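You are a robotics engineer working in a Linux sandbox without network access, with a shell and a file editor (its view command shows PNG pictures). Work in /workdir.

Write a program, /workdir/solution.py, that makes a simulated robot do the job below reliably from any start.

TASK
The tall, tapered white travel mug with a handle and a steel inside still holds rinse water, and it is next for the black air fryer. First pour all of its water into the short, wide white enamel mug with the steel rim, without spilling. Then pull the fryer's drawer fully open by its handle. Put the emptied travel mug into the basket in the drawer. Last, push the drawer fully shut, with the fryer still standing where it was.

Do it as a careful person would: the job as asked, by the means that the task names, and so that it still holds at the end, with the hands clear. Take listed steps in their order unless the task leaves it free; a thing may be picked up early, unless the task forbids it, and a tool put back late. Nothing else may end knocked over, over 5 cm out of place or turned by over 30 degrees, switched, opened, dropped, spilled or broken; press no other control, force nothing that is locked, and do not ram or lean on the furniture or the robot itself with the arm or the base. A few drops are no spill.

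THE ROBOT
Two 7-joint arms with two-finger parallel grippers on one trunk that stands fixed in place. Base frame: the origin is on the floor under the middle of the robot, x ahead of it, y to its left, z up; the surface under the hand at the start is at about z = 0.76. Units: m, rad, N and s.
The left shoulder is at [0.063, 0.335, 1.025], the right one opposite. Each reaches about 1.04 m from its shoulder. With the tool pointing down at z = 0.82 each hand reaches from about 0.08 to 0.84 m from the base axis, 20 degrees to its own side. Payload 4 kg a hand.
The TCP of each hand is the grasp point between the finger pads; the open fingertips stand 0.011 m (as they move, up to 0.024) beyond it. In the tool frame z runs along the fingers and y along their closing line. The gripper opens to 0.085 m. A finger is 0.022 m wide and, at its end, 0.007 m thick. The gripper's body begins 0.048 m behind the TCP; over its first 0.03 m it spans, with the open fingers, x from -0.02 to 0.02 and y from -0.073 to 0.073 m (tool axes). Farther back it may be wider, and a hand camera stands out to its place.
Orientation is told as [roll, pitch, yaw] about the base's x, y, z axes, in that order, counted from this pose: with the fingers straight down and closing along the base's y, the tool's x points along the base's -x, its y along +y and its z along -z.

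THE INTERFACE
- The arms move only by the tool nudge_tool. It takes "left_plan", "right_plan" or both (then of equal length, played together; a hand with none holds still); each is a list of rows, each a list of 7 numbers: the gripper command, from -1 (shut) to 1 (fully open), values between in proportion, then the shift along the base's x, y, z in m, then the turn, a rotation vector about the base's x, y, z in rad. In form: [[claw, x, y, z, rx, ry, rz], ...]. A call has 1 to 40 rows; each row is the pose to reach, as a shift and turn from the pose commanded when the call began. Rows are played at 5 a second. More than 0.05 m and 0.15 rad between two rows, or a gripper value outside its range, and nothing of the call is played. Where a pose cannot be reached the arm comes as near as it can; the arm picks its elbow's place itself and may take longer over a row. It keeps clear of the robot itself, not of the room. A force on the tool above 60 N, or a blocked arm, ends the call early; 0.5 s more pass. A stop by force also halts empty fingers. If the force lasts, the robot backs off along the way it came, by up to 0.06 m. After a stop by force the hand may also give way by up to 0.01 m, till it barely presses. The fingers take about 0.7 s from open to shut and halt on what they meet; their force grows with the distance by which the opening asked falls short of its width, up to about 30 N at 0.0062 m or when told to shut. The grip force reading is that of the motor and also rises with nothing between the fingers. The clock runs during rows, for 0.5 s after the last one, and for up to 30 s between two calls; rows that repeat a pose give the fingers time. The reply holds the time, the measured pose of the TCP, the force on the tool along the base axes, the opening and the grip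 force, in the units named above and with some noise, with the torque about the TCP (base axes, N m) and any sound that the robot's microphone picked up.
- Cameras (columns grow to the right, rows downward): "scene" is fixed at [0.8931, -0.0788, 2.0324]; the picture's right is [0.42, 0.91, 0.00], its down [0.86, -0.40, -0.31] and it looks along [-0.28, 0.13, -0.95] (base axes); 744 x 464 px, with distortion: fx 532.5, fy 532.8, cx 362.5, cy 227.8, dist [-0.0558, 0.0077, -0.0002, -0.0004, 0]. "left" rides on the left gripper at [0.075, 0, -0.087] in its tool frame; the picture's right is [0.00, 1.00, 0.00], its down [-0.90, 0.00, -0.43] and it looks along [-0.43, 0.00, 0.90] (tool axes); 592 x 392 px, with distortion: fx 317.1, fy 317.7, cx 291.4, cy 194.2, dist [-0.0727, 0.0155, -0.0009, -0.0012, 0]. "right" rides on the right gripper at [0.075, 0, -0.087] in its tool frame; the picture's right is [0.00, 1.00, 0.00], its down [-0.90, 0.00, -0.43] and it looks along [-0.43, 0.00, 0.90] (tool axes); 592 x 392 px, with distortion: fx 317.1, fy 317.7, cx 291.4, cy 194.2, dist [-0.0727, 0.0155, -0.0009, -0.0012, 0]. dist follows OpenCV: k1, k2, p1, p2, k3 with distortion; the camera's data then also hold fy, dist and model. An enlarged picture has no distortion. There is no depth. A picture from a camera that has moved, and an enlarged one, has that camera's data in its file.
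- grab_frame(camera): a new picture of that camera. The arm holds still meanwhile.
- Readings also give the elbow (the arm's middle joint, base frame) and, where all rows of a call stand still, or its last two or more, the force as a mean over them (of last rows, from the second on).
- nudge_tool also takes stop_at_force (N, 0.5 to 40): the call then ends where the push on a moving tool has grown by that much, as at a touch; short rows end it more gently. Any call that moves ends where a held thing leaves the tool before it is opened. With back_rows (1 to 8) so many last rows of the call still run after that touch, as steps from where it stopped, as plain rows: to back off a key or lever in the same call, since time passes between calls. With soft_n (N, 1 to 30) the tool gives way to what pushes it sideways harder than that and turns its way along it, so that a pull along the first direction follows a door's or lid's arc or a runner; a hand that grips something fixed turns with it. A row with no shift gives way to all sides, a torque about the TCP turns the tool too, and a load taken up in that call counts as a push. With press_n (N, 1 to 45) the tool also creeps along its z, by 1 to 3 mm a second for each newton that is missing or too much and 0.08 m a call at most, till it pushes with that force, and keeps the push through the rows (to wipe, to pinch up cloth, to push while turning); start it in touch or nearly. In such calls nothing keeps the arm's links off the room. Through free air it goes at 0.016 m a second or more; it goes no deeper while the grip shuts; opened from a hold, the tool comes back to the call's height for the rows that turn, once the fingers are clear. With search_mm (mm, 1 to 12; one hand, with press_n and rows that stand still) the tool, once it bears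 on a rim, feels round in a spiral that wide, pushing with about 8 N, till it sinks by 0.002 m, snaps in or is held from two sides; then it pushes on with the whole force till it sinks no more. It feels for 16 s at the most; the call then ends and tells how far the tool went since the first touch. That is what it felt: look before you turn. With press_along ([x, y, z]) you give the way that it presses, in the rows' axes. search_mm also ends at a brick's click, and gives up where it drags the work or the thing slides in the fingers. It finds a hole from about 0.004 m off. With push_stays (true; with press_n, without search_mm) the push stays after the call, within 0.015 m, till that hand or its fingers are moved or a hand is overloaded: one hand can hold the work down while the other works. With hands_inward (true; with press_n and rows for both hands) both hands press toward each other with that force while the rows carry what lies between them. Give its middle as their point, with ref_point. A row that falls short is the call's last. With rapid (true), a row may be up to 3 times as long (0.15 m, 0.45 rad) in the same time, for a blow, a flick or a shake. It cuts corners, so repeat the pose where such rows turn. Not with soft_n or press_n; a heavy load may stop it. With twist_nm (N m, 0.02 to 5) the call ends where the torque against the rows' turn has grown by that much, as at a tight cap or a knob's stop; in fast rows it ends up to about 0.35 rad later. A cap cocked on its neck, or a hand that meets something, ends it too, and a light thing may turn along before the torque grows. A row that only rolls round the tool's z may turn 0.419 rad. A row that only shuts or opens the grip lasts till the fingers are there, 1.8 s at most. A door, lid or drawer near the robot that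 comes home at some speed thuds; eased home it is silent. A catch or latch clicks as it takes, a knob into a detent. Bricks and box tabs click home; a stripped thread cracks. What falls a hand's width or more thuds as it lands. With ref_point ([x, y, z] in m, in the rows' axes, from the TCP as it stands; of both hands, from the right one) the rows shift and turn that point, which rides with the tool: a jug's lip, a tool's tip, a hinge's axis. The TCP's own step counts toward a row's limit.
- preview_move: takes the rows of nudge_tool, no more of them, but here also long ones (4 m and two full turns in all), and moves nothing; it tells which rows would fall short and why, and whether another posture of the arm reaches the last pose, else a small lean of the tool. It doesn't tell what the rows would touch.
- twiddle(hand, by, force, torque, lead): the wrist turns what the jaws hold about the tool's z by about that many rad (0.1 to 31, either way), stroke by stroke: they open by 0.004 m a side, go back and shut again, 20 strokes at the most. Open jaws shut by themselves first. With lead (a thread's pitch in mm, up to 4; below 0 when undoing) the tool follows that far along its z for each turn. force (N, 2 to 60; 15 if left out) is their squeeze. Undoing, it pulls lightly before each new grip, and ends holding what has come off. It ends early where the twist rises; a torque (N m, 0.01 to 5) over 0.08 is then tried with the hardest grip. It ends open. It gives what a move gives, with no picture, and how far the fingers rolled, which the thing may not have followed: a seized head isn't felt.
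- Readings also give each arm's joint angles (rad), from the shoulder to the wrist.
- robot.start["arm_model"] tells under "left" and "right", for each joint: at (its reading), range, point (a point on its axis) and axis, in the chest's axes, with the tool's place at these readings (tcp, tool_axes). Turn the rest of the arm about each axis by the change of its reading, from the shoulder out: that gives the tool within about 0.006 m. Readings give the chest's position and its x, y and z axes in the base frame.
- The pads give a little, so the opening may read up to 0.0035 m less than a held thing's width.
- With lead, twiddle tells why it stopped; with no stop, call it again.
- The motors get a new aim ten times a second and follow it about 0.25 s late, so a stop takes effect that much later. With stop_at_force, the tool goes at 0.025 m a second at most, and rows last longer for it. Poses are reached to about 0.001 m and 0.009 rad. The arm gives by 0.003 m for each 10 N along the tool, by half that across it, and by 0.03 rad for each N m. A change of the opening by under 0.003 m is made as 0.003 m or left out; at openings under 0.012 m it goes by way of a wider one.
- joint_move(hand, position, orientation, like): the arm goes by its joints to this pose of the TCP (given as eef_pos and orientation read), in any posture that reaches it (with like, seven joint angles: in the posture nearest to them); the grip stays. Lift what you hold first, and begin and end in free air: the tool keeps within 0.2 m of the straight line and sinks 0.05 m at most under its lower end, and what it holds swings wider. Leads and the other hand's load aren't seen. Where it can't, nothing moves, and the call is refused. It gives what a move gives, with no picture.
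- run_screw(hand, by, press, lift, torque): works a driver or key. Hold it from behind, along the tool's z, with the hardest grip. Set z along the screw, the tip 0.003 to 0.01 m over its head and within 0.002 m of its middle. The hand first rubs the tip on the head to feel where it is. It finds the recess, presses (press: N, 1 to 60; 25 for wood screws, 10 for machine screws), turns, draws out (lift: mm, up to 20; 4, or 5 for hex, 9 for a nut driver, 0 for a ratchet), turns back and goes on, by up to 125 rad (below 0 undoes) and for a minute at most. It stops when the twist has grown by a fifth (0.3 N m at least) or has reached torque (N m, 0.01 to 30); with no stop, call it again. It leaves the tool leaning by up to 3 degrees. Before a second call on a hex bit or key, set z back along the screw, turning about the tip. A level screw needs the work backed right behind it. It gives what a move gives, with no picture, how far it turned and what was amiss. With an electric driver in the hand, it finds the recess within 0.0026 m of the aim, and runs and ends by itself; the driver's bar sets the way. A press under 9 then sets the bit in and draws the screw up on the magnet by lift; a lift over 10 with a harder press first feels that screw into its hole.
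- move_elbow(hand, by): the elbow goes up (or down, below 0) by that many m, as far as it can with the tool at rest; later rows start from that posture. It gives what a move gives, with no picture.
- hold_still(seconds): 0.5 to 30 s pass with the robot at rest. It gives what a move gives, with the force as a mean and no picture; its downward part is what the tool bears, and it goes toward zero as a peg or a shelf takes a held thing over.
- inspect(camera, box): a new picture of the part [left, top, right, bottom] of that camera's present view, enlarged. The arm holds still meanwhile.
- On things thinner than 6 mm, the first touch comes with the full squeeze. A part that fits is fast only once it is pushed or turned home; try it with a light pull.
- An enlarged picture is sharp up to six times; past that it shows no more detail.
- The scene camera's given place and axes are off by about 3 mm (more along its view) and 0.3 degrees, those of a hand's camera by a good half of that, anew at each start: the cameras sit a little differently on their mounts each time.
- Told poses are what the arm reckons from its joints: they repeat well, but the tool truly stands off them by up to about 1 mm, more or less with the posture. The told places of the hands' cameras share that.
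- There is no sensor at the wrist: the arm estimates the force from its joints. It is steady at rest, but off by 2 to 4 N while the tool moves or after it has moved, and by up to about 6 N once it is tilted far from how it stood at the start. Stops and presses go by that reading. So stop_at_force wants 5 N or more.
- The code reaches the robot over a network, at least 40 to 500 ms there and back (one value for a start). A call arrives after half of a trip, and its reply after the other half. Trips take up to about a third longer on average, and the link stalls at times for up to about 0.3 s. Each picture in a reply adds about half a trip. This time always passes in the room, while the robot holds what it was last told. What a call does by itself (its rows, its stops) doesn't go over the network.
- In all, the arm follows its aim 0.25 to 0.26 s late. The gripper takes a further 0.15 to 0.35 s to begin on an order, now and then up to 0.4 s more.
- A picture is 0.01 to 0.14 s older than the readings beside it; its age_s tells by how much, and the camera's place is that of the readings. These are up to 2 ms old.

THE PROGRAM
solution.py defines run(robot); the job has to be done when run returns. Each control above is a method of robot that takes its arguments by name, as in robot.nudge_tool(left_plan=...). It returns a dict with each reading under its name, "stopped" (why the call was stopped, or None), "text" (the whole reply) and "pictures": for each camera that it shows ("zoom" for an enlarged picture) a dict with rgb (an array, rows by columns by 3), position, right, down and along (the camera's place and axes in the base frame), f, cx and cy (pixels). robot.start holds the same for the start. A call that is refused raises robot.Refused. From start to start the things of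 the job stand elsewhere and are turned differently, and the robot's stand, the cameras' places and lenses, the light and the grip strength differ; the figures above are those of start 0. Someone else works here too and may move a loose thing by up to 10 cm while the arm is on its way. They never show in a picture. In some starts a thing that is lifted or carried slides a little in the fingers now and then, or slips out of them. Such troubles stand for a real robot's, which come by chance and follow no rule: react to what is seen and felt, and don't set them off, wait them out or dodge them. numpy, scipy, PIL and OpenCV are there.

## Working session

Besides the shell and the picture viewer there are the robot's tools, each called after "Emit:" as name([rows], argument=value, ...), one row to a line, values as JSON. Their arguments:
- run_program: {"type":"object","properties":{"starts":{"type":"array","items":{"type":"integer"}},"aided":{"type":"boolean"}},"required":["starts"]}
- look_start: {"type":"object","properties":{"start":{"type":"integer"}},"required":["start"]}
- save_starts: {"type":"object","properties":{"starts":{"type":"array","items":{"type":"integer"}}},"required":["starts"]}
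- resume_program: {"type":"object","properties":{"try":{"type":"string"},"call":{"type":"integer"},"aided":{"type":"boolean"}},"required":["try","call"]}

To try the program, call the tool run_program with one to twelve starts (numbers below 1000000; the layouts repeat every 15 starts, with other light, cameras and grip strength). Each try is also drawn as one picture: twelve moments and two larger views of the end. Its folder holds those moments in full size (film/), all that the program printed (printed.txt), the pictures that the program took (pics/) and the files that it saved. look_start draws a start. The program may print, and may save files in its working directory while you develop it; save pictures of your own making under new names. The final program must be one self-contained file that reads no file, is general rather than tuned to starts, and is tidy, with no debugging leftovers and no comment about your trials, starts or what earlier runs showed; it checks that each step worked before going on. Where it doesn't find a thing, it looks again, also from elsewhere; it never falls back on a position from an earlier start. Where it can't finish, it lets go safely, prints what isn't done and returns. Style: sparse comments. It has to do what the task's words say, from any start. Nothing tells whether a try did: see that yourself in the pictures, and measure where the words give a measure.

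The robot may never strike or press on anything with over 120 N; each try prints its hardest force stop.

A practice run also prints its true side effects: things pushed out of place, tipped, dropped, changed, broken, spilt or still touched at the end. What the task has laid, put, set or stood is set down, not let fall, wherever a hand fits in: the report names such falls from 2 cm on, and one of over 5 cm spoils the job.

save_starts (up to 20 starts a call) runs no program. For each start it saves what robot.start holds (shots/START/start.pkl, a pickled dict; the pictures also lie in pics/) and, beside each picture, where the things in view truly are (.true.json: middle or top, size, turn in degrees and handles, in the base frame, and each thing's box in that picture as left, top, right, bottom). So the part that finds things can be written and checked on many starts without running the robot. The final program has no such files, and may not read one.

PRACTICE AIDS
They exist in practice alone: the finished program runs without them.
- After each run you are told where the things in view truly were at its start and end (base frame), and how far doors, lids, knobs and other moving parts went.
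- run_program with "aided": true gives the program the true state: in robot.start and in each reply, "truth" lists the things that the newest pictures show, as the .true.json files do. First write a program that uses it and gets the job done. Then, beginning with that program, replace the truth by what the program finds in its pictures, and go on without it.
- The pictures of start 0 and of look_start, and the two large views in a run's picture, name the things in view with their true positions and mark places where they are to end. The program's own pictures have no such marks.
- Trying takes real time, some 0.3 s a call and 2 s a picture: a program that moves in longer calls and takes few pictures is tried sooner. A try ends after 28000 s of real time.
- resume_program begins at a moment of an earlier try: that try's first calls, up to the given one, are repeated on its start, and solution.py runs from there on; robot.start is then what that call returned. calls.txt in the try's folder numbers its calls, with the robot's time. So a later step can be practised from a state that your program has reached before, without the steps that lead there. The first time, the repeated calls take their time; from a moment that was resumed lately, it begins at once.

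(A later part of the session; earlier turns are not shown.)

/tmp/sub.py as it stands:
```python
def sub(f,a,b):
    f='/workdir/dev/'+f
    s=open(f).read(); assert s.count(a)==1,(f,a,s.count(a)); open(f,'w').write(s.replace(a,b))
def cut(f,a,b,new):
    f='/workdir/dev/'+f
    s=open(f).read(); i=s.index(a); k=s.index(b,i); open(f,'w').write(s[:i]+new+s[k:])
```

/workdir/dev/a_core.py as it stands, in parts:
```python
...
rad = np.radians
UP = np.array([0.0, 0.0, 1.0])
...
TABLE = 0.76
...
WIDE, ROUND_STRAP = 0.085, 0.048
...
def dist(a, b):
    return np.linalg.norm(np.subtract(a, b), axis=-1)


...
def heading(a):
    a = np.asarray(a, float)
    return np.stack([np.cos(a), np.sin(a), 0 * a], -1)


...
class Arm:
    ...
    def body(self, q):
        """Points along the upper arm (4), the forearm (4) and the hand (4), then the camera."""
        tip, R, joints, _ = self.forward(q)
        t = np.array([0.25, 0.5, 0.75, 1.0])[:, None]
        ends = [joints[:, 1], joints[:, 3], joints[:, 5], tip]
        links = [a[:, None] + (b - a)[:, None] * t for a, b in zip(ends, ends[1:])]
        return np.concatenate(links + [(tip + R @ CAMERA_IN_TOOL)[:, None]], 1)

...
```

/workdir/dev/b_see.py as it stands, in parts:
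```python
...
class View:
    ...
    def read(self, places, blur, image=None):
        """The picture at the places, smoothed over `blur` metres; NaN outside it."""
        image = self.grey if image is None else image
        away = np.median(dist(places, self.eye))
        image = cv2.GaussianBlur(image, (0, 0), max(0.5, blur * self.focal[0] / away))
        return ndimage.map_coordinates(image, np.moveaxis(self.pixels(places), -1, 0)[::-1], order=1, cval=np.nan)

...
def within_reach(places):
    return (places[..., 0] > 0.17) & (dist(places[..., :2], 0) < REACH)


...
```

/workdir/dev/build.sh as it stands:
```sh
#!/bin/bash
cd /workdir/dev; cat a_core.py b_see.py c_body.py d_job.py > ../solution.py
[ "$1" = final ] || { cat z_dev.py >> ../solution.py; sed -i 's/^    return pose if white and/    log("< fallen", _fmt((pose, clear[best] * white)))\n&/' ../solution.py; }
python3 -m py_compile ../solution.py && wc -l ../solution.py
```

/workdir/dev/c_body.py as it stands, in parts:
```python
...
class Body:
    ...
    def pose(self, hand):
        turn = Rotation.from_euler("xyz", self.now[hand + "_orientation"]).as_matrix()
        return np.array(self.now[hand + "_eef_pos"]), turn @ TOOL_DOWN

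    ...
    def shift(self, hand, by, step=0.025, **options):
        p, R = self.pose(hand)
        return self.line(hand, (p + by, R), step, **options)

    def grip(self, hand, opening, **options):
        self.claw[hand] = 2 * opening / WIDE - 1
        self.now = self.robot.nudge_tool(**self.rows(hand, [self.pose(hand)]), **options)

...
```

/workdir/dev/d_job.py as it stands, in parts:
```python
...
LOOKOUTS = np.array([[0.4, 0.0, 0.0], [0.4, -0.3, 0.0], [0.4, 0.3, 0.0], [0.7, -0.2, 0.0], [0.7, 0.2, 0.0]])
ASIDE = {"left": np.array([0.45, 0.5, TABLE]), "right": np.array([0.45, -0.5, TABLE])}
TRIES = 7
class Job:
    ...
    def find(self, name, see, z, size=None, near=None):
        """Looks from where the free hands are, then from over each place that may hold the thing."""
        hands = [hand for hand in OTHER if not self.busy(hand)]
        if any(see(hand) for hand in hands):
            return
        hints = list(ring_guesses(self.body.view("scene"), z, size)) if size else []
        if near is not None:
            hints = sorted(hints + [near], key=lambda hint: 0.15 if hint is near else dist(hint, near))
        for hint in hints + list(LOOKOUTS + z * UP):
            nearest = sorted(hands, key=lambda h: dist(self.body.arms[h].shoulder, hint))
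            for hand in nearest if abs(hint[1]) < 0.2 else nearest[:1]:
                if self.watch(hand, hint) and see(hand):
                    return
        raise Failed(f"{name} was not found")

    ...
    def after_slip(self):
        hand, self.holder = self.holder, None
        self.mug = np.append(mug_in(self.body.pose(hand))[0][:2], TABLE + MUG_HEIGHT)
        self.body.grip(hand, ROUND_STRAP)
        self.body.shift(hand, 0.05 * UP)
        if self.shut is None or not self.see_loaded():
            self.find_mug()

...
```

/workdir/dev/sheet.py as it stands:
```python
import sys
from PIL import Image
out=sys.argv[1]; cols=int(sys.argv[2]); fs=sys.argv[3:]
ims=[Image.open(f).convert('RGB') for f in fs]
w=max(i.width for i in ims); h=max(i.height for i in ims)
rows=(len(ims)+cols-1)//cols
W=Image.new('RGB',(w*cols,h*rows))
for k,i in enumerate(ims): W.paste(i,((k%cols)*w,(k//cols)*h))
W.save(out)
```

```bash
cd /workdir/dev; python3 sm.py 032; sed -n '/> load/,$p' ../runs/032_start217/log.txt | grep -v '0.0, 0.0, 0.0, 0.0\|^< fit\|insp' | sed -E 's/(0\.[0-9]{2})[0-9]{6,}/\1/g' | cut -c1-190 | head -90
```

```text
210 RL:TT hook ['129', '129'] tint 47 46 53 7 13 10 -5 cup ['0.95 0.95 T'] plan ['0.777 100 122 0 0'] F6 watch 4 ref 0 none 0 short 0 
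211 RL:TT hook ['127', '127'] tint 53 51 47 4 -2 -7 -8 cup ['0.81 0.89 T'] plan ['0.643 120 80 0 0'] F6 watch 5 ref 0 none 0 short 0 
212 LL:TT hook ['129', '129'] tint 40 42 53 7 8 4 -6 cup ['0.93 0.94 T'] plan ['0.770 340 107 0 40'] F6 watch 4 ref 0 none 0 short 0 
213 LL:TT hook ['127', '127'] tint 43 36 49 4 12 8 0 cup ['0.68 0.72 T'] plan ['0.696 100 12 0 -40'] F6 watch 4 ref 0 none 0 short 0 
214 RL:TT hook ['128', '128'] tint 55 54 53 8 12 8 -3 cup ['0.96 0.91 T'] plan ['0.783 80 176 0 40'] F7 watch 5 ref 0 none 0 short 0 
215 RL:TT hook ['127', '127'] tint 46 46 55 11 11 10 -7 cup ['0.90 0.90 T'] plan ['0.779 100 5 0 0'] F7 watch 4 ref 0 none 0 short 0 
216 RL:TT hook ['127', '127'] tint 54 52 55 9 11 6 -6 cup ['0.90 0.90 T'] plan ['0.361 100 151 0 0'] F8 watch 4 ref 0 none 8 short 0 
217 RL:TT hook ['127', '127'] tint 49 49 54 9 0 -4 cup ['0.98 0.96 T'] plan ['0.475 60 -56 0 0'] F7 watch 13 ref 0 none 0 short 0 ['< find FAILED the travel mug was not found', '< after_slip FAILED the travel mug was not found']
> load
> fetch
< plan {room=1.000 cost=0.231 stand=0.000 yaw=2.112 hover=0.180 swivel=0 flip=0.000 aim=-42 rest=0.000 turns=0.000 tilt=0.349 spin=-163 score=0.769} 0.0s
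< plan {room=1.000 cost=0.231 stand=0.000 yaw=2.112 hover=0.180 swivel=0 flip=0.000 aim=-42 rest=0.000 turns=0.000 tilt=0.349 spin=-163 score=0.769} 0.0s
  # 72 149.8 nudge left [0.5167, 0.4758, 1.1439] F [0.9, -0.8, 0.3] w 0.0484  
< route len 3.37 direct 3.37 0.1s
  # 73 152.2 joint left [0.523, 0.429, 1.1275] F [0.2, -1.8, 0.8] w 0.0484  
  # 74 154.4 joint left [0.5234, 0.3833, 1.1114] F [0.0, -0.7, 0.3] w 0.0484  
  # 75 156.7 joint left [0.5194, 0.3401, 1.0956] F [-0.1, -1.3, 0.3] w 0.0484  
  # 76 159.0 joint left [0.5105, 0.2975, 1.0807] F [0.2, -0.6, 0.7] w 0.0484  
  # 77 161.2 joint left [0.4974, 0.257, 1.0666] F [-0.4, 0.1, 0.1] w 0.0484  
  # 78 163.5 joint left [0.4809, 0.219, 1.0525] F [-1.0, 0.1, 0.1] w 0.0484  
  # 79 165.8 joint left [0.4604, 0.1838, 1.0397] F [-0.2, 0.3, -0.2] w 0.0484  
  # 80 168.1 joint left [0.4379, 0.1517, 1.0271] F [0.1, -1.4, 0.0] w 0.0484  
> come_down left
  # 81 grab left 
< handle 2.112 0.98/0.18 0.1s
  # 83 174.6 nudge left [0.4383, 0.1525, 0.9167] F [0.2, 0.1, -0.2] w 0.0484  
  # 84 grab left 
< handle 2.112 0.63/0.16 0.0s
  # 86 179.5 nudge left [0.4396, 0.153, 0.8469] F [-0.5, 0.1, 1.1] w 0.0484  
  # 87 grab left 
< come_down True 0.4s
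> hook left
  # 88 181.7 nudge left [0.4396, 0.1528, 0.8474] F [-0.4, -0.9, -0.6] w 0.0127  
< hook True 0.0s
  # 89 183.4 nudge left [0.4395, 0.1533, 0.8628] F [0.5, 0.4, -2.0] w 0.0127  
  # 90 grab left 
< tint -0.000 0.0s
  # 91 186.3 nudge left [0.4396, 0.1531, 0.9477] F [-0.6, 0.5, -1.8] w 0.0127  
< fetch True 0.5s
  # 92 grab left 
< tint -0.004 0.0s
< plan {yaw=2.111 room=1.000 cost=0.231 aim=-42 rest=0.000 turns=0.000 tilt=0.349 spin=-163 score=0.769} 0.0s
  # 93 189.4 nudge left [0.4512, 0.1186, 1.047] F [0.8, 0.1, 0.1] w 0.0 stopped in row 9 (left hand): the held thing left the tool; the commanded pose is now the measured one ['heard: thud',
> after_slip
  # 94 191.1 nudge left [0.4514, 0.1187, 1.0467] F [1.0, 0.2, -0.4] w 0.0481  
  # 95 192.5 nudge left [0.4513, 0.1188, 1.097] F [0.8, 0.6, 0.4] w 0.0481  
> watch left
< plan {room=0.600 cost=0.357 around=340 slant=15 away=0.380 roll=-60 swivel=0 flip=0.000 score=0.243} 0.0s
< route len 0.77 direct 0.77 0.1s
  # 96 194.9 joint left [0.5552, 0.0858, 1.13] F [0.3, 0.6, -0.1] w 0.0481  
  # 97 197.2 joint left [0.6515, 0.0633, 1.188] F [0.0, -1.0, -0.1] w 0.0481  
< watch True 0.3s
  # 98 grab left 
< light 0.000 0.0s
> find the travel mug
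  # 99 grab left 
  # 104 grab left 
< fallen ([0.5503, 0.0045, 0.76, 5.1313] [0.46, 0.79, 0.15, 0.16])
< fallen ([0.7044, 0.1807, 0.76, 2.0284] [0.13, 0.64, 0.54, 0.14])
< fallen ([0.5888, 0.3578, 0.76, 0.7658] [0.23, 0.66, 0.87, 0.29])
< fallen ([0.7167, 0.2138, 0.76, 3.5572] [0.43, 0.59, 0.19, 0.07])
  # 105 grab scene 
> watch left
< plan {room=0.600 cost=0.330 around=100 slant=15 away=0.380 roll=60 swivel=0 flip=0.000 score=0.270} 0.0s
< route len 0.36 direct 0.36 0.1s
  # 106 205.2 joint left [0.5466, 0.0581, 1.1527] F [0.3, -0.4, 0.4] w 0.0481  
  # 107 206.8 joint left [0.4463, 0.0755, 1.1397] F [1.0, 0.0, 0.3] w 0.0481  
< watch True 0.3s
  # 108 grab left 
  # 113 grab left 
< fallen ([0.2627, 0.3778, 0.76, 4.8471] [0.06, 0.08, 0.80, 0.47])
> watch left
< plan {room=0.600 cost=0.383 around=40 slant=30 away=0.380 roll=0 swivel=0 flip=0.000 score=0.217} 0.0s
< route len 0.46 direct 0.46 0.1s
  # 114 213.9 joint left [0.5738, 0.0914, 1.1196] F [2.2, 0.3, -0.8] w 0.0481  
  # 115 215.8 joint left [0.6891, 0.1133, 1.1014] F [-0.4, -0.4, -0.4] w 0.0481  
< watch True 0.3s
  # 116 grab left 
  # 120 grab left 
< fallen ([0.7009, 0.3379, 0.76, 3.2883] [0.38, 0.59, 0.18, 0.39])
< fallen ([0.5873, 0.3608, 0.76, 0.7658] [0.17, 0.64, 0.91, 0.25])
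< fallen ([0.6015, 0.3352, 0.76, 0.5443] [0.81, 0.43, 0.25, 0.41])
< fallen ([0.7227, 0.4814, 0.76, 3.8234] [0.83, 0.23, 0.29, 0.31])
> watch left
< plan {room=0.600 cost=0.462 around=240 slant=45 away=0.380 roll=180 swivel=0 flip=0.000 score=0.138} 0.0s
< route len 1.30 direct 1.30 0.1s
  # 121 223.7 joint left [0.474, -0.0353, 1.0307] F [0.0, -1.3, 0.9] w 0.0481  
  # 122 226.4 joint left [0.3944, -0.1961, 1.0957] F [0.2, -1.5, -1.6] w 0.0481  
< watch True 0.3s
  # 123 grab left 
  # 125 grab left 
> watch left
< plan {room=0.600 cost=0.916 around=260 slant=57 away=0.750 roll=180 swivel=0 flip=0.000 score=-0.316} 0.0s
< route len 0.33 direct 0.33 0.1s
  # 126 231.3 joint left [0.4211, -0.1812, 1.1772] F [-0.6, -0.7, -1.0] w 0.0481  
  # 127 232.9 joint left [0.4365, -0.1536, 1.2579] F [-0.1, -0.2, -0.6] w 0.0481  
< watch True 0.2s
  # 128 grab left 
```

```bash
cd /workdir/runs/032_start217; grep 'stopped in row' log.txt | tail -1 | cut -c150-600; ls pics | grep -v 'json\|zoom' | tail -26 | tr '\n' ' '; f=$(ls pics/*_left.png | tail -18 | awk 'NR%2==0'); echo $f; python3 /workdir/dev/sheet.py /tmp/s.png 3 $f; grep -n 'grab left' log.txt | tail -18 | tr '\n' ' '
```

```text
e is now the measured one ['heard: thud', 'stopped in row 9 (left hand): the held thing left the tool; the commanded pose is now the measured one']
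108_left.png 111_left.png 114_left.png 117_left.png 124_left.png 125_left.png 130_left.png 131_scene.png 134_left.png 139_left.png 143_left.png 147_left.png 151_left.png 153_left.png 156_left.png 157_left.png 161_left.png 166_left.png 169_left.png 171_left.png 175_left.png 180_left.png 190_left.png 193_left.png 197_left.png 202_left.png pics/139_left.png pics/147_left.png pics/153_left.png pics/157_left.png pics/166_left.png pics/171_left.png pics/180_left.png pics/193_left.png pics/202_left.png
224:  # 108 grab left  233:  # 113 grab left  250:  # 116 grab left  257:  # 120 grab left  274:  # 123 grab left  277:  # 125 grab left  294:  # 128 grab left  295:  # 129 grab left  312:  # 132 grab left  321:  # 137 grab left  338:  # 140 grab left  341:  # 142 grab left  358:  # 145 grab left  367:  # 150 grab left  390:  # 159 grab left  395:  # 162 grab left  412:  # 165 grab left  422:  # 170 grab left  
```

View /tmp/s.png

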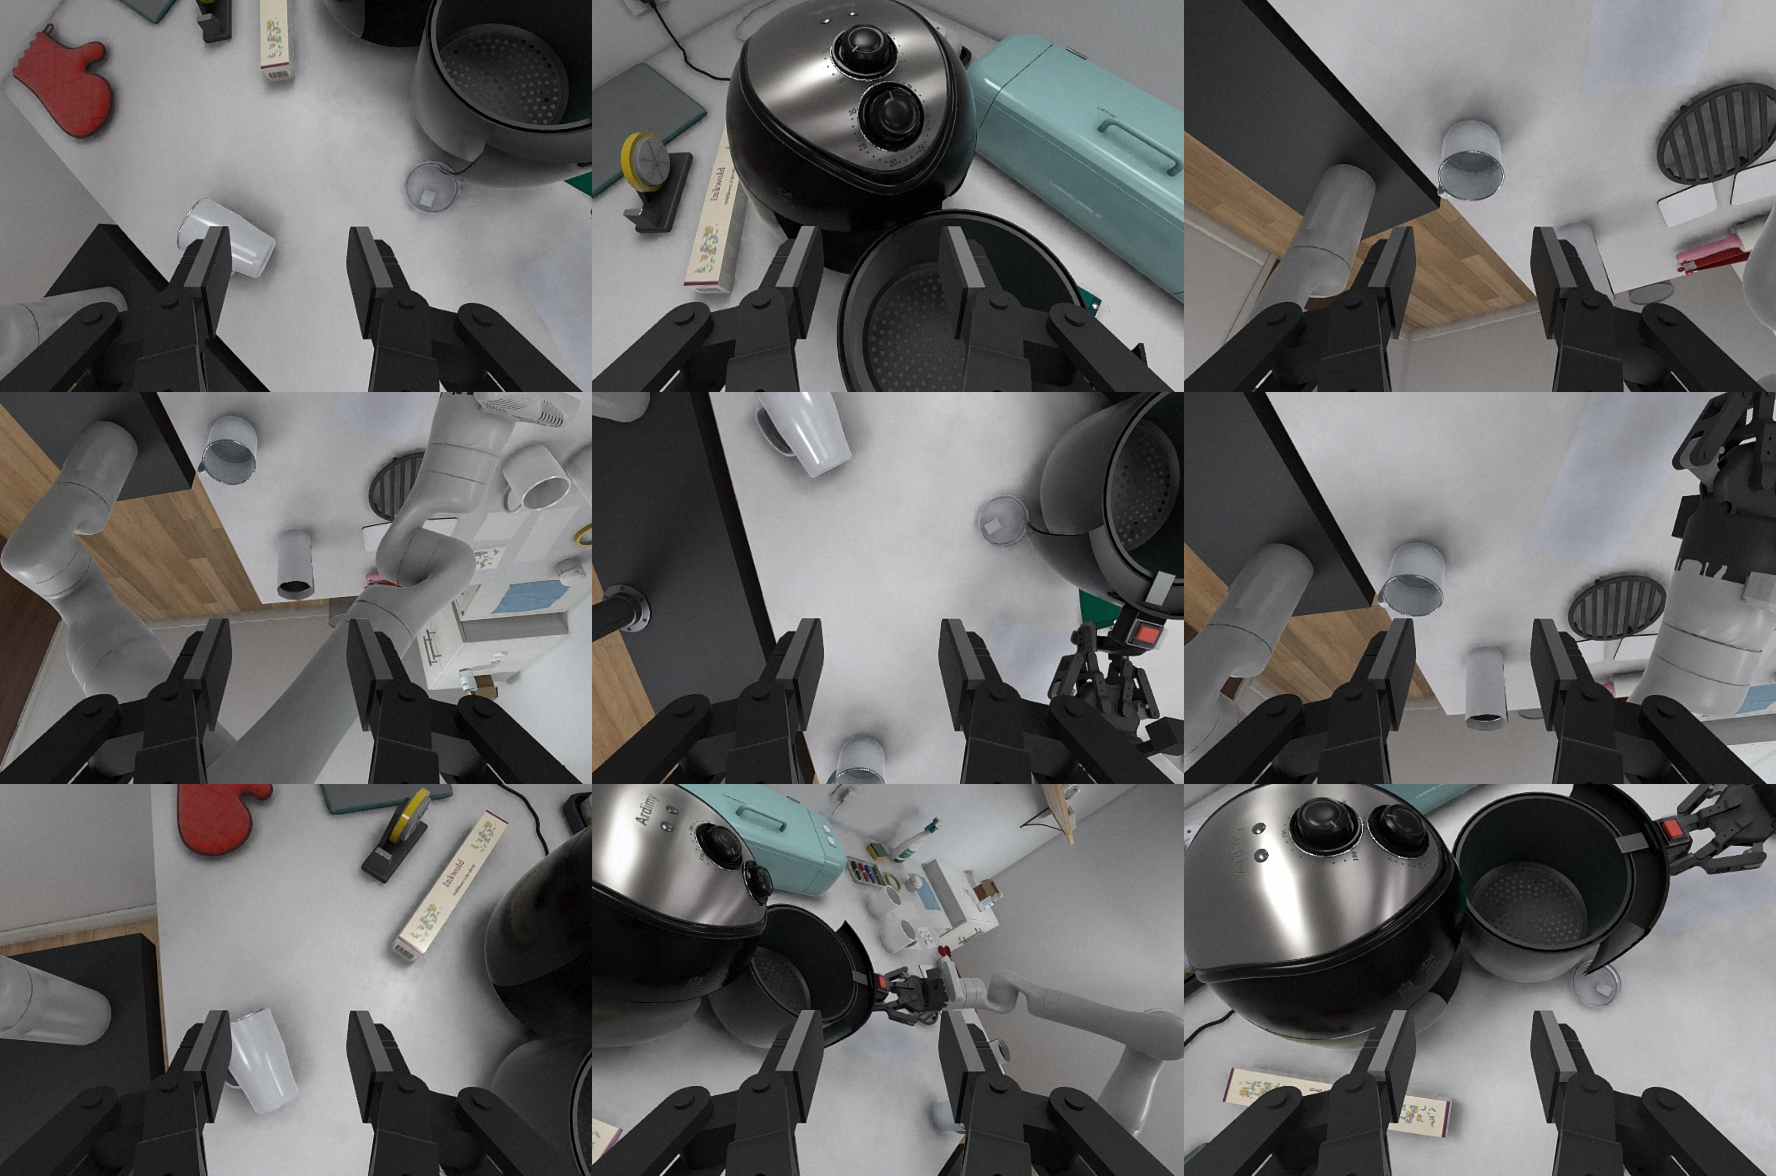

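```bash
cd /workdir/dev; cat > /tmp/ed.py <<'E'
exec(open('/tmp/sub.py').read())
sub('d_job.py','''            hints = sorted(hints + [near], key=lambda hint: 0.15 if hint is near else dist(hint, near))
''','''            hints += [near] + [place for place in near + ROUND_ABOUT if within_reach(place)]
            hints.sort(key=lambda hint: 0.15 if hint is near else dist(hint, near))
''')
sub('d_job.py','''ASIDE = {''','''ROUND_ABOUT = np.vstack([0.16 * heading(rad(range(0, 360, 60))), 0.28 * heading(rad(range(30, 360, 60)))])
ASIDE = {''')
sub('d_job.py','''        self.body.shift(hand, 0.05 * UP)
        if self.shut is None or''','''        self.body.shift(hand, max(0.03, TABLE + 0.28 - self.body.pose(hand)[0][2]) * UP)
        self.body.grip(hand, WIDE)
        if self.shut is None or''')
E
python3 /tmp/ed.py; ./build.sh
```

```text
1395 ../solution.py
```

Emit:
run_program(starts=[217,218,219,220,221,222,223,224])

```text
start 217: the program ran to its end; ended at 252 s after 125 calls; force stops 0; side effects: none; picture: runs/033_start217/film.png
truly, at the start (base frame, m): travel mug middle [0.349, -0.1, 0.822], turned -63.0 degrees; enamel mug middle [0.287, -0.355, 0.799], turned -162.0 degrees; air fryer drawer middle [0.803, 0.206, 0.864], slid to 0.0 (shut 0.0, open 0.235)
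truly, at the end (base frame, m): travel mug middle [0.834, 0.278, 0.87], turned 138.0 degrees; enamel mug middle [0.287, -0.355, 0.799], turned -162.0 degrees; air fryer drawer middle [0.803, 0.206, 0.864], slid to 0.0 (shut 0.0, open 0.235); button guard middle [0.77, 0.13, 0.956], slid to 0.0 (shut 0.0, open 0.022); basket release button middle [0.77, 0.131, 0.95], slid to -0.0 (shut 0.0, open 0.005); green silicone wrap middle [0.766, -0.051, 0.762], its own corners [[0.83, -0.151, 0.766], [0.814, 0.058, 0.766], [0.702, 0.049, 0.766], [0.719, -0.16, 0.766]], 100% lying open; basket catch middle [0.79, 0.176, 0.941], slid to -0.0 (shut 0.0, open 0.012); air fryer timer dial middle [0.797, 0.191, 1.045], turned to 0.0 degrees (shut 0.0, open 300.0); green silicone wrap hasp middle [0.757, 0.059, 0.774], turned to 128.0 degrees (shut 0.0, open -80.0); green silicone wrap hook bar middle [0.775, -0.166, 0.764], turned 95.0 degrees; tumbler lid middle [0.592, 0.038, 0.768], turned -70.0 degrees; green silicone wrap latch bar middle [0.757, 0.061, 0.764], turned 95.0 degrees; heat tape piece middle [0.839, -0.13, 0.76], turned -42.0 degrees; teal silicone wrap hasp middle [0.873, -0.087, 0.775], turned to 124.0 degrees (shut 0.0, open -80.0); teal silicone wrap latch bar middle [0.873, -0.088, 0.765], turned -89.0 degrees; teal silicone wrap middle [0.871, 0.023, 0.763], its own corners [[0.809, 0.126, 0.766], [0.813, -0.082, 0.768], [0.932, -0.079, 0.766], [0.928, 0.128, 0.766]], 100% lying open
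truly, parts that move: air fryer drawer slides from 0 (shut) to 235 (open) mm: 0 at the start, 0 to 235 on the way, 0 at the end; air fryer timer dial turns from 0 (shut) to 300 (open) degrees: 0 at the start, 0 to 0 on the way, 0 at the end; air fryer temperature dial turns from 0 (shut) to 240 (open) degrees: 0 at the start, 0 to 0 on the way, 0 at the end; button guard slides from 0 (shut) to 22 (open) mm: 0 at the start, 0 to 0 on the way, 0 at the end; basket release button slides from 0 (shut) to 5 (open) mm: -0 at the start, -0 to -0 on the way, -0 at the end; green silicone wrap hasp turns from 0 (shut) to -80 (open) degrees: 128 at the start, 128 to 128 on the way, 128 at the end; tape drum turns from 0 (shut) to 360 (open) degrees: -0 at the start, -0 to -0 on the way, -0 at the end; teal silicone wrap hasp turns from 0 (shut) to -80 (open) degrees: 124 at the start, 124 to 124 on the way, 124 at the end
Done.

start 218: the program ran to its end; ended at 186 s after 105 calls; force stops 0; side effects: none; picture: runs/033_start218/film.png
truly, at the start (base frame, m): travel mug middle [0.423, 0.128, 0.822], turned 28.0 degrees; enamel mug middle [0.269, -0.244, 0.799], turned 153.0 degrees; air fryer drawer middle [0.803, 0.156, 0.864], slid to 0.0 (shut 0.0, open 0.235)
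truly, at the end (base frame, m): travel mug middle [0.834, 0.231, 0.87], turned 135.0 degrees; enamel mug middle [0.269, -0.244, 0.799], turned 153.0 degrees; air fryer drawer middle [0.803, 0.156, 0.864], slid to 0.0 (shut 0.0, open 0.235); button guard middle [0.77, 0.08, 0.956], slid to 0.0 (shut 0.0, open 0.022); basket release button middle [0.771, 0.081, 0.95], slid to -0.0 (shut 0.0, open 0.005); green silicone wrap middle [0.766, -0.101, 0.762], its own corners [[0.83, -0.201, 0.766], [0.814, 0.008, 0.766], [0.702, -0.001, 0.766], [0.719, -0.21, 0.766]], 100% lying open; basket catch middle [0.79, 0.126, 0.941], slid to -0.0 (shut 0.0, open 0.012); air fryer timer dial middle [0.797, 0.142, 1.045], turned to 0.0 degrees (shut 0.0, open 300.0); green silicone wrap hasp middle [0.757, 0.009, 0.774], turned to 128.0 degrees (shut 0.0, open -80.0); green silicone wrap hook bar middle [0.775, -0.216, 0.764], turned 95.0 degrees; tumbler lid middle [0.592, -0.012, 0.768], turned -70.0 degrees; green silicone wrap latch bar middle [0.757, 0.011, 0.764], turned 95.0 degrees; teal silicone wrap hasp middle [0.873, -0.137, 0.775], turned to 124.0 degrees (shut 0.0, open -80.0); teal silicone wrap latch bar middle [0.873, -0.138, 0.765], turned -89.0 degrees; teal silicone wrap middle [0.871, -0.027, 0.763], its own corners [[0.809, 0.076, 0.766], [0.813, -0.132, 0.768], [0.932, -0.129, 0.766], [0.928, 0.078, 0.766]], 100% lying open; air fryer temperature dial middle [0.819, 0.189, 1.066], turned to 0.0 degrees (shut 0.0, open 240.0)
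truly, parts that move: air fryer drawer slides from 0 (shut) to 235 (open) mm: 0 at the start, 0 to 235 on the way, 0 at the end; air fryer timer dial turns from 0 (shut) to 300 (open) degrees: 0 at the start, 0 to 0 on the way, 0 at the end; button guard slides from 0 (shut) to 22 (open) mm: 0 at the start, 0 to 0 on the way, 0 at the end; basket release button slides from 0 (shut) to 5 (open) mm: -0 at the start, -0 to -0 on the way, -0 at the end; air fryer temperature dial turns from 0 (shut) to 240 (open) degrees: 0 at the start, 0 to 0 on the way, 0 at the end; green silicone wrap hasp turns from 0 (shut) to -80 (open) degrees: 128 at the start, 128 to 128 on the way, 128 at the end; tape drum turns from 0 (shut) to 360 (open) degrees: -0 at the start, -0 to -0 on the way, -0 at the end; plotter draw button slides from 0 (shut) to 2 (open) mm: -0 at the start, -0 to -0 on the way, -0 at the end
Done.

start 219: the program ran to its end; ended at 228 s after 121 calls; force stops 0; side effects: none; picture: runs/033_start219/film.png
truly, at the start (base frame, m): travel mug middle [0.566, 0.102, 0.822], turned 150.0 degrees; enamel mug middle [0.331, -0.185, 0.799], turned -133.0 degrees; air fryer drawer middle [0.803, 0.106, 0.864], slid to 0.0 (shut 0.0, open 0.235)
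truly, at the end (base frame, m): travel mug middle [0.833, 0.182, 0.87], turned 131.0 degrees; enamel mug middle [0.331, -0.185, 0.799], turned -133.0 degrees; air fryer drawer middle [0.803, 0.106, 0.864], slid to 0.0 (shut 0.0, open 0.235); button guard middle [0.77, 0.03, 0.956], slid to 0.0 (shut 0.0, open 0.022); basket release button middle [0.77, 0.031, 0.95], slid to -0.0 (shut 0.0, open 0.005); green silicone wrap middle [0.766, -0.151, 0.762], its own corners [[0.83, -0.251, 0.766], [0.814, -0.042, 0.766], [0.702, -0.051, 0.766], [0.718, -0.26, 0.766]], 100% lying open; basket catch middle [0.79, 0.076, 0.941], slid to -0.0 (shut 0.0, open 0.012); air fryer timer dial middle [0.797, 0.091, 1.045], turned to 0.0 degrees (shut 0.0, open 300.0); green silicone wrap hasp middle [0.757, -0.041, 0.774], turned to 128.0 degrees (shut 0.0, open -80.0); tumbler lid middle [0.592, -0.062, 0.768], turned -70.0 degrees; green silicone wrap hook bar middle [0.775, -0.266, 0.764], turned 95.0 degrees; green silicone wrap latch bar middle [0.757, -0.039, 0.764], turned 95.0 degrees; teal silicone wrap hasp middle [0.873, -0.187, 0.775], turned to 124.0 degrees (shut 0.0, open -80.0); teal silicone wrap latch bar middle [0.873, -0.188, 0.765], turned -89.0 degrees; teal silicone wrap middle [0.871, -0.077, 0.763], its own corners [[0.809, 0.026, 0.766], [0.813, -0.182, 0.768], [0.932, -0.179, 0.766], [0.928, 0.028, 0.766]], 100% lying open; air fryer temperature dial middle [0.819, 0.139, 1.066], turned to 0.0 degrees (shut 0.0, open 240.0)
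truly, parts that move: air fryer drawer slides from 0 (shut) to 235 (open) mm: 0 at the start, 0 to 235 on the way, 0 at the end; button guard slides from 0 (shut) to 22 (open) mm: 0 at the start, 0 to 0 on the way, 0 at the end; air fryer timer dial turns from 0 (shut) to 300 (open) degrees: 0 at the start, 0 to 0 on the way, 0 at the end; basket release button slides from 0 (shut) to 5 (open) mm: -0 at the start, -0 to -0 on the way, -0 at the end; air fryer temperature dial turns from 0 (shut) to 240 (open) degrees: 0 at the start, 0 to 0 on the way, 0 at the end; green silicone wrap hasp turns from 0 (shut) to -80 (open) degrees: 128 at the start, 128 to 128 on the way, 128 at the end; tape drum turns from 0 (shut) to 360 (open) degrees: -0 at the start, -0 to -0 on the way, -0 at the end; table light switch turns from -7 (shut) to 7 (open) degrees: 7 at the start, 7 to 7 on the way, 7 at the end
Done.

start 220: the program ran to its end; ended at 417 s after 236 calls; force stops 0; side effects: none; picture: runs/033_start220/film.png
truly, at the start (base frame, m): travel mug middle [0.519, 0.166, 0.822], turned -63.0 degrees; enamel mug middle [0.272, -0.133, 0.799], turned 170.0 degrees; air fryer drawer middle [0.803, 0.156, 0.864], slid to 0.0 (shut 0.0, open 0.235)
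truly, at the end (base frame, m): travel mug middle [0.831, 0.227, 0.87], turned 134.0 degrees; enamel mug middle [0.272, -0.133, 0.799], turned 170.0 degrees; air fryer drawer middle [0.803, 0.156, 0.864], slid to 0.0002 (shut 0.0, open 0.235); button guard middle [0.77, 0.079, 0.956], slid to 0.0 (shut 0.0, open 0.022); basket release button middle [0.771, 0.081, 0.95], slid to -0.0 (shut 0.0, open 0.005); green silicone wrap middle [0.766, -0.101, 0.762], its own corners [[0.83, -0.201, 0.766], [0.814, 0.008, 0.766], [0.702, -0.001, 0.766], [0.719, -0.21, 0.766]], 100% lying open; basket catch middle [0.79, 0.126, 0.941], slid to -0.0 (shut 0.0, open 0.012); air fryer timer dial middle [0.797, 0.141, 1.045], turned to 0.0 degrees (shut 0.0, open 300.0); green silicone wrap hasp middle [0.757, 0.009, 0.774], turned to 128.0 degrees (shut 0.0, open -80.0); green silicone wrap hook bar middle [0.775, -0.216, 0.764], turned 95.0 degrees; tumbler lid middle [0.592, -0.012, 0.768], turned -70.0 degrees; green silicone wrap latch bar middle [0.757, 0.011, 0.764], turned 95.0 degrees; teal silicone wrap hasp middle [0.873, -0.137, 0.775], turned to 124.0 degrees (shut 0.0, open -80.0); teal silicone wrap latch bar middle [0.873, -0.138, 0.765], turned -89.0 degrees; teal silicone wrap middle [0.871, -0.027, 0.763], its own corners [[0.809, 0.076, 0.766], [0.813, -0.132, 0.768], [0.932, -0.129, 0.766], [0.928, 0.078, 0.766]], 100% lying open; air fryer temperature dial middle [0.819, 0.189, 1.066], turned to 0.0 degrees (shut 0.0, open 240.0)
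truly, parts that move: air fryer drawer slides from 0 (shut) to 235 (open) mm: 0 at the start, 0 to 235 on the way, 0.2 at the end; air fryer temperature dial turns from 0 (shut) to 240 (open) degrees: 0 at the start, 0 to 0 on the way, 0 at the end; air fryer timer dial turns from 0 (shut) to 300 (open) degrees: 0 at the start, 0 to 0 on the way, 0 at the end; button guard slides from 0 (shut) to 22 (open) mm: 0 at the start, 0 to 0 on the way, 0 at the end; basket release button slides from 0 (shut) to 5 (open) mm: -0 at the start, -0 to -0 on the way, -0 at the end; green silicone wrap hasp turns from 0 (shut) to -80 (open) degrees: 128 at the start, 128 to 128 on the way, 128 at the end; tape drum turns from 0 (shut) to 360 (open) degrees: -0 at the start, -0 to -0 on the way, -0 at the end; teal silicone wrap hasp turns from 0 (shut) to -80 (open) degrees: 124 at the start, 124 to 124 on the way, 124 at the end
Done.

start 221: the program ran to its end; ended at 218 s after 99 calls; force stops 0; side effects: none; picture: runs/033_start221/film.png
truly, at the start (base frame, m): travel mug middle [0.305, 0.22, 0.822], turned 53.0 degrees; enamel mug middle [0.316, -0.043, 0.799], turned 69.0 degrees; air fryer drawer middle [0.853, 0.156, 0.864], slid to 0.0 (shut 0.0, open 0.235)
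truly, at the end (base frame, m): travel mug middle [0.883, 0.229, 0.87], turned 156.0 degrees; enamel mug middle [0.316, -0.043, 0.799], turned 69.0 degrees; air fryer drawer middle [0.853, 0.156, 0.864], slid to 0.0 (shut 0.0, open 0.235); button guard middle [0.82, 0.08, 0.956], slid to 0.0 (shut 0.0, open 0.022); basket release button middle [0.82, 0.081, 0.95], slid to -0.0 (shut 0.0, open 0.005); green silicone wrap middle [0.816, -0.101, 0.762], its own corners [[0.88, -0.201, 0.766], [0.864, 0.008, 0.766], [0.752, -0.001, 0.766], [0.769, -0.21, 0.766]], 100% lying open; basket catch middle [0.84, 0.126, 0.941], slid to -0.0 (shut 0.0, open 0.012); air fryer timer dial middle [0.847, 0.141, 1.045], turned to 0.0 degrees (shut 0.0, open 300.0); green silicone wrap hook bar middle [0.825, -0.216, 0.764], turned 95.0 degrees; green silicone wrap hasp middle [0.807, 0.009, 0.774], turned to 128.0 degrees (shut 0.0, open -80.0); tumbler lid middle [0.642, -0.012, 0.768], turned -70.0 degrees; green silicone wrap latch bar middle [0.807, 0.011, 0.764], turned 95.0 degrees; teal silicone wrap hasp middle [0.923, -0.137, 0.775], turned to 124.0 degrees (shut 0.0, open -80.0); heat tape piece middle [0.889, -0.18, 0.76], turned -42.0 degrees; teal silicone wrap latch bar middle [0.923, -0.138, 0.765], turned -89.0 degrees; teal silicone wrap middle [0.921, -0.027, 0.763], its own corners [[0.859, 0.076, 0.766], [0.863, -0.132, 0.768], [0.982, -0.129, 0.766], [0.978, 0.078, 0.766]], 100% lying open
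truly, parts that move: air fryer drawer slides from 0 (shut) to 235 (open) mm: 0 at the start, 0 to 235 on the way, 0 at the end; tape drum turns from 0 (shut) to 360 (open) degrees: -0 at the start, -0 to -0 on the way, -0 at the end; button guard slides from 0 (shut) to 22 (open) mm: 0 at the start, 0 to 0 on the way, 0 at the end; basket release button slides from 0 (shut) to 5 (open) mm: -0 at the start, -0 to -0 on the way, -0 at the end; green silicone wrap hasp turns from 0 (shut) to -80 (open) degrees: 128 at the start, 128 to 128 on the way, 128 at the end; air fryer timer dial turns from 0 (shut) to 300 (open) degrees: 0 at the start, 0 to 0 on the way, 0 at the end; teal silicone wrap hasp turns from 0 (shut) to -80 (open) degrees: 124 at the start, 124 to 124 on the way, 124 at the end; air fryer temperature dial turns from 0 (shut) to 240 (open) degrees: 0 at the start, 0 to 0 on the way, 0 at the end
Done.

start 222: the program ran to its end; ended at 209 s after 108 calls; force stops 0; side effects: none; picture: runs/033_start222/film.png
truly, at the start (base frame, m): travel mug middle [0.404, -0.025, 0.822], turned 110.0 degrees; enamel mug middle [0.403, -0.224, 0.799], turned 160.0 degrees; air fryer drawer middle [0.803, 0.206, 0.864], slid to 0.0 (shut 0.0, open 0.235)
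truly, at the end (base frame, m): travel mug middle [0.833, 0.279, 0.87], turned 137.0 degrees; enamel mug middle [0.403, -0.224, 0.799], turned 160.0 degrees; air fryer drawer middle [0.803, 0.206, 0.864], slid to 0.0 (shut 0.0, open 0.235); button guard middle [0.77, 0.129, 0.956], slid to 0.0 (shut 0.0, open 0.022); basket release button middle [0.771, 0.131, 0.95], slid to -0.0 (shut 0.0, open 0.005); green silicone wrap middle [0.766, -0.051, 0.762], its own corners [[0.83, -0.151, 0.766], [0.814, 0.058, 0.766], [0.702, 0.049, 0.766], [0.719, -0.16, 0.766]], 100% lying open; basket catch middle [0.79, 0.176, 0.941], slid to -0.0 (shut 0.0, open 0.012); air fryer timer dial middle [0.797, 0.191, 1.045], turned to 0.0 degrees (shut 0.0, open 300.0); green silicone wrap hasp middle [0.757, 0.059, 0.774], turned to 128.0 degrees (shut 0.0, open -80.0); green silicone wrap hook bar middle [0.775, -0.166, 0.764], turned 95.0 degrees; tumbler lid middle [0.592, 0.038, 0.768], turned -70.0 degrees; green silicone wrap latch bar middle [0.757, 0.061, 0.764], turned 95.0 degrees; heat tape piece middle [0.839, -0.13, 0.76], turned -42.0 degrees; teal silicone wrap hasp middle [0.873, -0.087, 0.775], turned to 124.0 degrees (shut 0.0, open -80.0); teal silicone wrap latch bar middle [0.873, -0.088, 0.765], turned -89.0 degrees; teal silicone wrap middle [0.871, 0.023, 0.763], its own corners [[0.809, 0.126, 0.766], [0.813, -0.082, 0.768], [0.932, -0.079, 0.766], [0.928, 0.128, 0.766]], 100% lying open
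truly, parts that move: air fryer drawer slides from 0 (shut) to 235 (open) mm: 0 at the start, 0 to 235 on the way, 0 at the end; air fryer timer dial turns from 0 (shut) to 300 (open) degrees: 0 at the start, 0 to 0 on the way, 0 at the end; button guard slides from 0 (shut) to 22 (open) mm: 0 at the start, 0 to 0 on the way, 0 at the end; basket release button slides from 0 (shut) to 5 (open) mm: -0 at the start, -0 to -0 on the way, -0 at the end; air fryer temperature dial turns from 0 (shut) to 240 (open) degrees: 0 at the start, 0 to 0 on the way, 0 at the end; green silicone wrap hasp turns from 0 (shut) to -80 (open) degrees: 128 at the start, 128 to 128 on the way, 128 at the end; tape drum turns from 0 (shut) to 360 (open) degrees: -0 at the start, -0 to -0 on the way, -0 at the end; plotter hood turns from 0 (shut) to 105 (open) degrees: -0 at the start, -0 to -0 on the way, -0 at the end
Done.

start 223: the program ran to its end; ended at 217 s after 113 calls; force stops 0; side effects: none; picture: runs/033_start223/film.png
truly, at the start (base frame, m): travel mug middle [0.421, -0.064, 0.822], turned 126.0 degrees; enamel mug middle [0.273, -0.386, 0.799], turned -64.0 degrees; air fryer drawer middle [0.803, 0.156, 0.864], slid to 0.0 (shut 0.0, open 0.235)
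truly, at the end (base frame, m): travel mug middle [0.833, 0.229, 0.87], turned 135.0 degrees; enamel mug middle [0.273, -0.386, 0.799], turned -64.0 degrees; air fryer drawer middle [0.803, 0.156, 0.864], slid to 0.0002 (shut 0.0, open 0.235); button guard middle [0.77, 0.079, 0.956], slid to 0.0 (shut 0.0, open 0.022); basket release button middle [0.771, 0.081, 0.95], slid to -0.0 (shut 0.0, open 0.005); green silicone wrap middle [0.766, -0.101, 0.762], its own corners [[0.83, -0.201, 0.766], [0.814, 0.008, 0.766], [0.702, -0.001, 0.766], [0.719, -0.21, 0.766]], 100% lying open; basket catch middle [0.79, 0.126, 0.941], slid to -0.0 (shut 0.0, open 0.012); air fryer timer dial middle [0.797, 0.142, 1.045], turned to 0.0 degrees (shut 0.0, open 300.0); green silicone wrap hasp middle [0.757, 0.009, 0.774], turned to 128.0 degrees (shut 0.0, open -80.0); green silicone wrap hook bar middle [0.775, -0.216, 0.764], turned 95.0 degrees; tumbler lid middle [0.592, -0.012, 0.768], turned -70.0 degrees; green silicone wrap latch bar middle [0.757, 0.011, 0.764], turned 95.0 degrees; heat tape piece middle [0.839, -0.18, 0.76], turned -42.0 degrees; teal silicone wrap hasp middle [0.873, -0.137, 0.775], turned to 124.0 degrees (shut 0.0, open -80.0); teal silicone wrap latch bar middle [0.873, -0.138, 0.765], turned -89.0 degrees; teal silicone wrap middle [0.871, -0.027, 0.763], its own corners [[0.809, 0.076, 0.766], [0.813, -0.132, 0.768], [0.932, -0.129, 0.766], [0.928, 0.078, 0.766]], 100% lying open
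truly, parts that move: air fryer drawer slides from 0 (shut) to 235 (open) mm: 0 at the start, 0 to 235 on the way, 0.2 at the end; button guard slides from 0 (shut) to 22 (open) mm: 0 at the start, 0 to 0 on the way, 0 at the end; air fryer timer dial turns from 0 (shut) to 300 (open) degrees: 0 at the start, 0 to 0 on the way, 0 at the end; basket release button slides from 0 (shut) to 5 (open) mm: -0 at the start, -0 to -0 on the way, -0 at the end; air fryer temperature dial turns from 0 (shut) to 240 (open) degrees: 0 at the start, 0 to 0 on the way, 0 at the end; green silicone wrap hasp turns from 0 (shut) to -80 (open) degrees: 128 at the start, 128 to 128 on the way, 128 at the end; plotter hood turns from 0 (shut) to 105 (open) degrees: -0 at the start, -0 to -0 on the way, -0 at the end; teal silicone wrap hasp turns from 0 (shut) to -80 (open) degrees: 124 at the start, 124 to 124 on the way, 124 at the end
Done.

start 224: the program ran to its end; ended at 219 s after 121 calls; force stops 0; side effects: none; picture: runs/033_start224/film.png
truly, at the start (base frame, m): travel mug middle [0.318, -0.111, 0.822], turned -176.0 degrees; enamel mug middle [0.449, -0.267, 0.799], turned -112.0 degrees; air fryer drawer middle [0.853, 0.206, 0.864], slid to 0.0 (shut 0.0, open 0.235)
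truly, at the end (base frame, m): travel mug middle [0.883, 0.276, 0.87], turned 140.0 degrees; enamel mug middle [0.449, -0.267, 0.799], turned -112.0 degrees; air fryer drawer middle [0.853, 0.206, 0.864], slid to 0.0001 (shut 0.0, open 0.235); button guard middle [0.82, 0.13, 0.956], slid to 0.0 (shut 0.0, open 0.022); basket release button middle [0.821, 0.131, 0.95], slid to -0.0 (shut 0.0, open 0.005); green silicone wrap middle [0.816, -0.051, 0.762], its own corners [[0.88, -0.151, 0.766], [0.864, 0.058, 0.766], [0.752, 0.049, 0.766], [0.769, -0.16, 0.766]], 100% lying open; basket catch middle [0.84, 0.176, 0.941], slid to -0.0 (shut 0.0, open 0.012); air fryer timer dial middle [0.847, 0.192, 1.045], turned to 0.0 degrees (shut 0.0, open 300.0); green silicone wrap hook bar middle [0.825, -0.166, 0.764], turned 95.0 degrees; green silicone wrap hasp middle [0.807, 0.059, 0.774], turned to 128.0 degrees (shut 0.0, open -80.0); tumbler lid middle [0.642, 0.038, 0.768], turned -70.0 degrees; green silicone wrap latch bar middle [0.807, 0.061, 0.764], turned 95.0 degrees; teal silicone wrap hasp middle [0.923, -0.087, 0.775], turned to 124.0 degrees (shut 0.0, open -80.0); teal silicone wrap latch bar middle [0.923, -0.088, 0.765], turned -89.0 degrees; teal silicone wrap middle [0.921, 0.023, 0.763], its own corners [[0.859, 0.126, 0.766], [0.863, -0.082, 0.768], [0.982, -0.079, 0.766], [0.978, 0.128, 0.766]], 100% lying open; air fryer temperature dial middle [0.869, 0.239, 1.066], turned to 0.0 degrees (shut 0.0, open 240.0)
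truly, parts that move: air fryer drawer slides from 0 (shut) to 235 (open) mm: 0 at the start, 0 to 235 on the way, 0.1 at the end; green silicone wrap hasp turns from 0 (shut) to -80 (open) degrees: 128 at the start, 128 to 128 on the way, 128 at the end; button guard slides from 0 (shut) to 22 (open) mm: 0 at the start, 0 to 0 on the way, 0 at the end; basket release button slides from 0 (shut) to 5 (open) mm: -0 at the start, -0 to -0 on the way, -0 at the end; air fryer timer dial turns from 0 (shut) to 300 (open) degrees: 0 at the start, 0 to 0 on the way, 0 at the end; air fryer temperature dial turns from 0 (shut) to 240 (open) degrees: 0 at the start, 0 to 0 on the way, 0 at the end; teal silicone wrap hasp turns from 0 (shut) to -80 (open) degrees: 124 at the start, 124 to 124 on the way, 124 at the end; plotter hood turns from 0 (shut) to 105 (open) degrees: -0 at the start, -0 to -0 on the way, -0 at the end
Done.
```

```bash
cd /workdir/dev; python3 sm.py 033; python3 dr.py 033 217; grep -c 'left the tool' ../runs/033*/log.txt
```

```text
217 RLL:TFT hook ['127', '127'] tint 49 48 54 10 -3 -8 -7 cup ['0.97 0.96 T'] plan ['0.631 60 -56 0 0'] F10 watch 5 ref 0 none 0 short 0 
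218 LL:TT hook ['124', '128'] tint 51 50 48 8 4 4 -8 cup ['0.85 0.89 T'] plan ['0.423 200 -9 -30 -40'] F6 watch 4 ref 0 none 0 short 0 
219 RLL:TFT hook ['127', '127'] tint 52 51 51 4 7 1 -9 cup ['0.89 0.94 T'] plan ['0.779 120 150 0 0'] F8 watch 5 ref 0 none 0 short 0 
220 LLLL:TTFT hook ['127', '127', '127'] tint 37 32 45 0 -3 -10 11 8 -7 cup ['0.94 0.84 T'] plan ['0.704 120 3 0 -40'] F7 watch 8 ref 0 none 0 short 0 ['< stand_up FAILED the left hand lost its hold']
221 LL:TT hook ['128', '128'] tint 47 46 52 6 9 7 -1 cup ['0.85 0.95 T'] plan ['0.679 0 126 0 40'] F8 watch 4 ref 0 none 0 short 0 
222 RL:TT hook ['128', '128'] tint 55 49 50 8 3 -6 -9 cup ['0.92 0.85 T'] plan ['0.778 120 190 0 0'] F8 watch 5 ref 0 none 0 short 0 
223 RL:TT hook ['128', '128'] tint 57 54 54 9 1 -2 -8 cup ['0.92 0.90 T'] plan ['0.420 100 154 -30 0'] F7 watch 5 ref 0 none 0 short 0 
224 RL:TT hook ['130', '130'] tint 55 54 50 6 12 6 -4 cup ['0.66 0.58 T'] plan ['0.775 240 -124 0 40'] F7 watch 5 ref 0 none 0 short 0 
== 033_start217
w w open_drawer put_down w #47:the force on the tool  #69:the force on the tool  set_in_basket #109:the force on the tool  w shut_drawer w
../runs/033_start217/log.txt:0
../runs/033_start218/log.txt:0
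../runs/033_start219/log.txt:0
../runs/033_start220/log.txt:2
../runs/033_start221/log.txt:0
../runs/033_start222/log.txt:0
../runs/033_start223/log.txt:0
../runs/033_start224/log.txt:0
```

```bash
cd /workdir/dev; python3 dr.py 033 220; grep -B7 -A3 'left the tool' ../runs/033_start220/log.txt | grep -v '^< fallen' | cut -c1-200; grep -h -c 'left the tool' ../runs/0[12]*/log.txt | tr '\n' ' '; grep -H 'left the tool' ../runs/0*/log.txt | sed -E 's/F \[.*stopped in row ([0-9]+).*/row \1/' | cut -c9-120
```

```text
== 033_start220
w w open_drawer put_down #53:the force on the tool  #75:the force on the tool  #97:the held thing left th w f82/94/76/86 stand_up shut_drawer w {r0.44 rev0} {r0.43 rev0} clasp left f73/78/76/86 True(0.0741) #129:the held thing left th stand_up FAILED the left hand lost its hold f58/49/95/81 stand_up {r0.64 rev0} {r0.62 rev0} w clasp right f76/62/84/80 True(0.0749) #151:the force on the tool  w open_drawer #185:the force on the tool  set_in_basket #220:the force on the tool  w shut_drawer w
< tint -0.003 0.0s
  # 95 177.5 nudge left [0.448, 0.1003, 0.9477] F [0.9, -0.1, -1.3] w 0.0127  
< fetch True 0.5s
  # 96 grab left 
< fit {place=[0.4208, 0.1481, 0.9844] beyond=-0.000 share=0.700 shine=0.558} 0.0s
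< tint -0.010 0.0s
< plan {yaw=2.095 room=1.000 cost=0.230 aim=-46 rest=0.000 turns=0.000 tilt=0.349 spin=-166 score=0.770} 0.0s
  # 97 179.4 nudge left [0.4475, 0.0771, 1.02] F [-0.3, -1.1, -0.4] w 0.0 stopped in row 7 (left hand): the held thing left the tool; the commanded pose is now the measured one ['stopped in row 7 (lef
> after_slip
  # 98 181.0 nudge left [0.4472, 0.0773, 1.0202] F [-0.5, -0.9, -0.5] w 0.0481  
  # 99 181.9 nudge left [0.4472, 0.0776, 1.0499] F [1.3, -0.9, -1.3] w 0.0481  
--
  # 125 grab left 
  # 126 217.5 nudge left [0.5209, 0.1609, 0.8852] F [0.1, 0.1, 0.7] w 0.0848  
  # 127 221.7 nudge left [0.5198, 0.1609, 0.7985] F [0.4, -0.6, 0.2] w 0.0848  
  # 128 223.4 nudge left [0.5206, 0.1604, 0.7997] F [-0.8, -0.1, 3.9] w 0.0741  
< clasp True 1.2s
  # 129 227.9 nudge left [0.5192, 0.1617, 0.8989] F [0.6, 0.0, -1.2] w 0.0497 stopped in row 21 (left hand): the held thing left the tool; the commanded pose is now the measured one ['stopped in row 2
< stand_up FAILED the left hand lost its hold
> after_slip
  # 130 229.1 nudge left [0.5191, 0.1618, 0.8986] F [0.6, 0.1, 0.3] w 0.0484  
0 0 0 0 1 0 1 0 1 0 0 1 0 0 0 0 0 0 0 0 0 0 0 0 0 0 0 0 0 0 1 0 1 0 1 0 0 0 0 0 0 0 0 0 0 0 0 0 0 0 1 0 0 0 1 1 0 012_start12/log.txt:  # 25 40.8 nudge right [0.4168, -0.1148, 0.9551] row 3
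012_start3/log.txt:  # 22 37.2 nudge right [0.4679, 0.1366, 0.9578] row 7
012_start5/log.txt:  # 89 129.8 nudge left [0.4516, -0.0259, 1.0743] row 9
012_start8/log.txt:  # 22 26.0 nudge left [0.4627, 0.1494, 0.9453] row 6
018_start10/log.txt:  # 102 184.1 nudge right [0.48, 0.1284, 0.9485] row 8
018_start8/log.txt:  # 89 159.1 nudge left [0.4826, 0.1567, 1.026] row 5
019_start8/log.txt:  # 2 159.9 nudge left [0.464, 0.1556, 0.9838] row 1
026_start3/log.txt:  # 57 125.0 nudge left [0.3919, 0.1984, 0.9479] row 12
028_start12/log.txt:  # 84 138.8 nudge right [0.4043, 0.0252, 0.8991] row 36
028_start5/log.txt:  # 40 67.4 nudge right [0.3405, -0.096, 0.9466] row 20
032_start217/log.txt:  # 93 189.4 nudge left [0.4512, 0.1186, 1.047] row 9
033_start220/log.txt:  # 97 179.4 nudge left [0.4475, 0.0771, 1.02] row 7
033_start220/log.txt:  # 129 227.9 nudge left [0.5192, 0.1617, 0.8989] row 21
```

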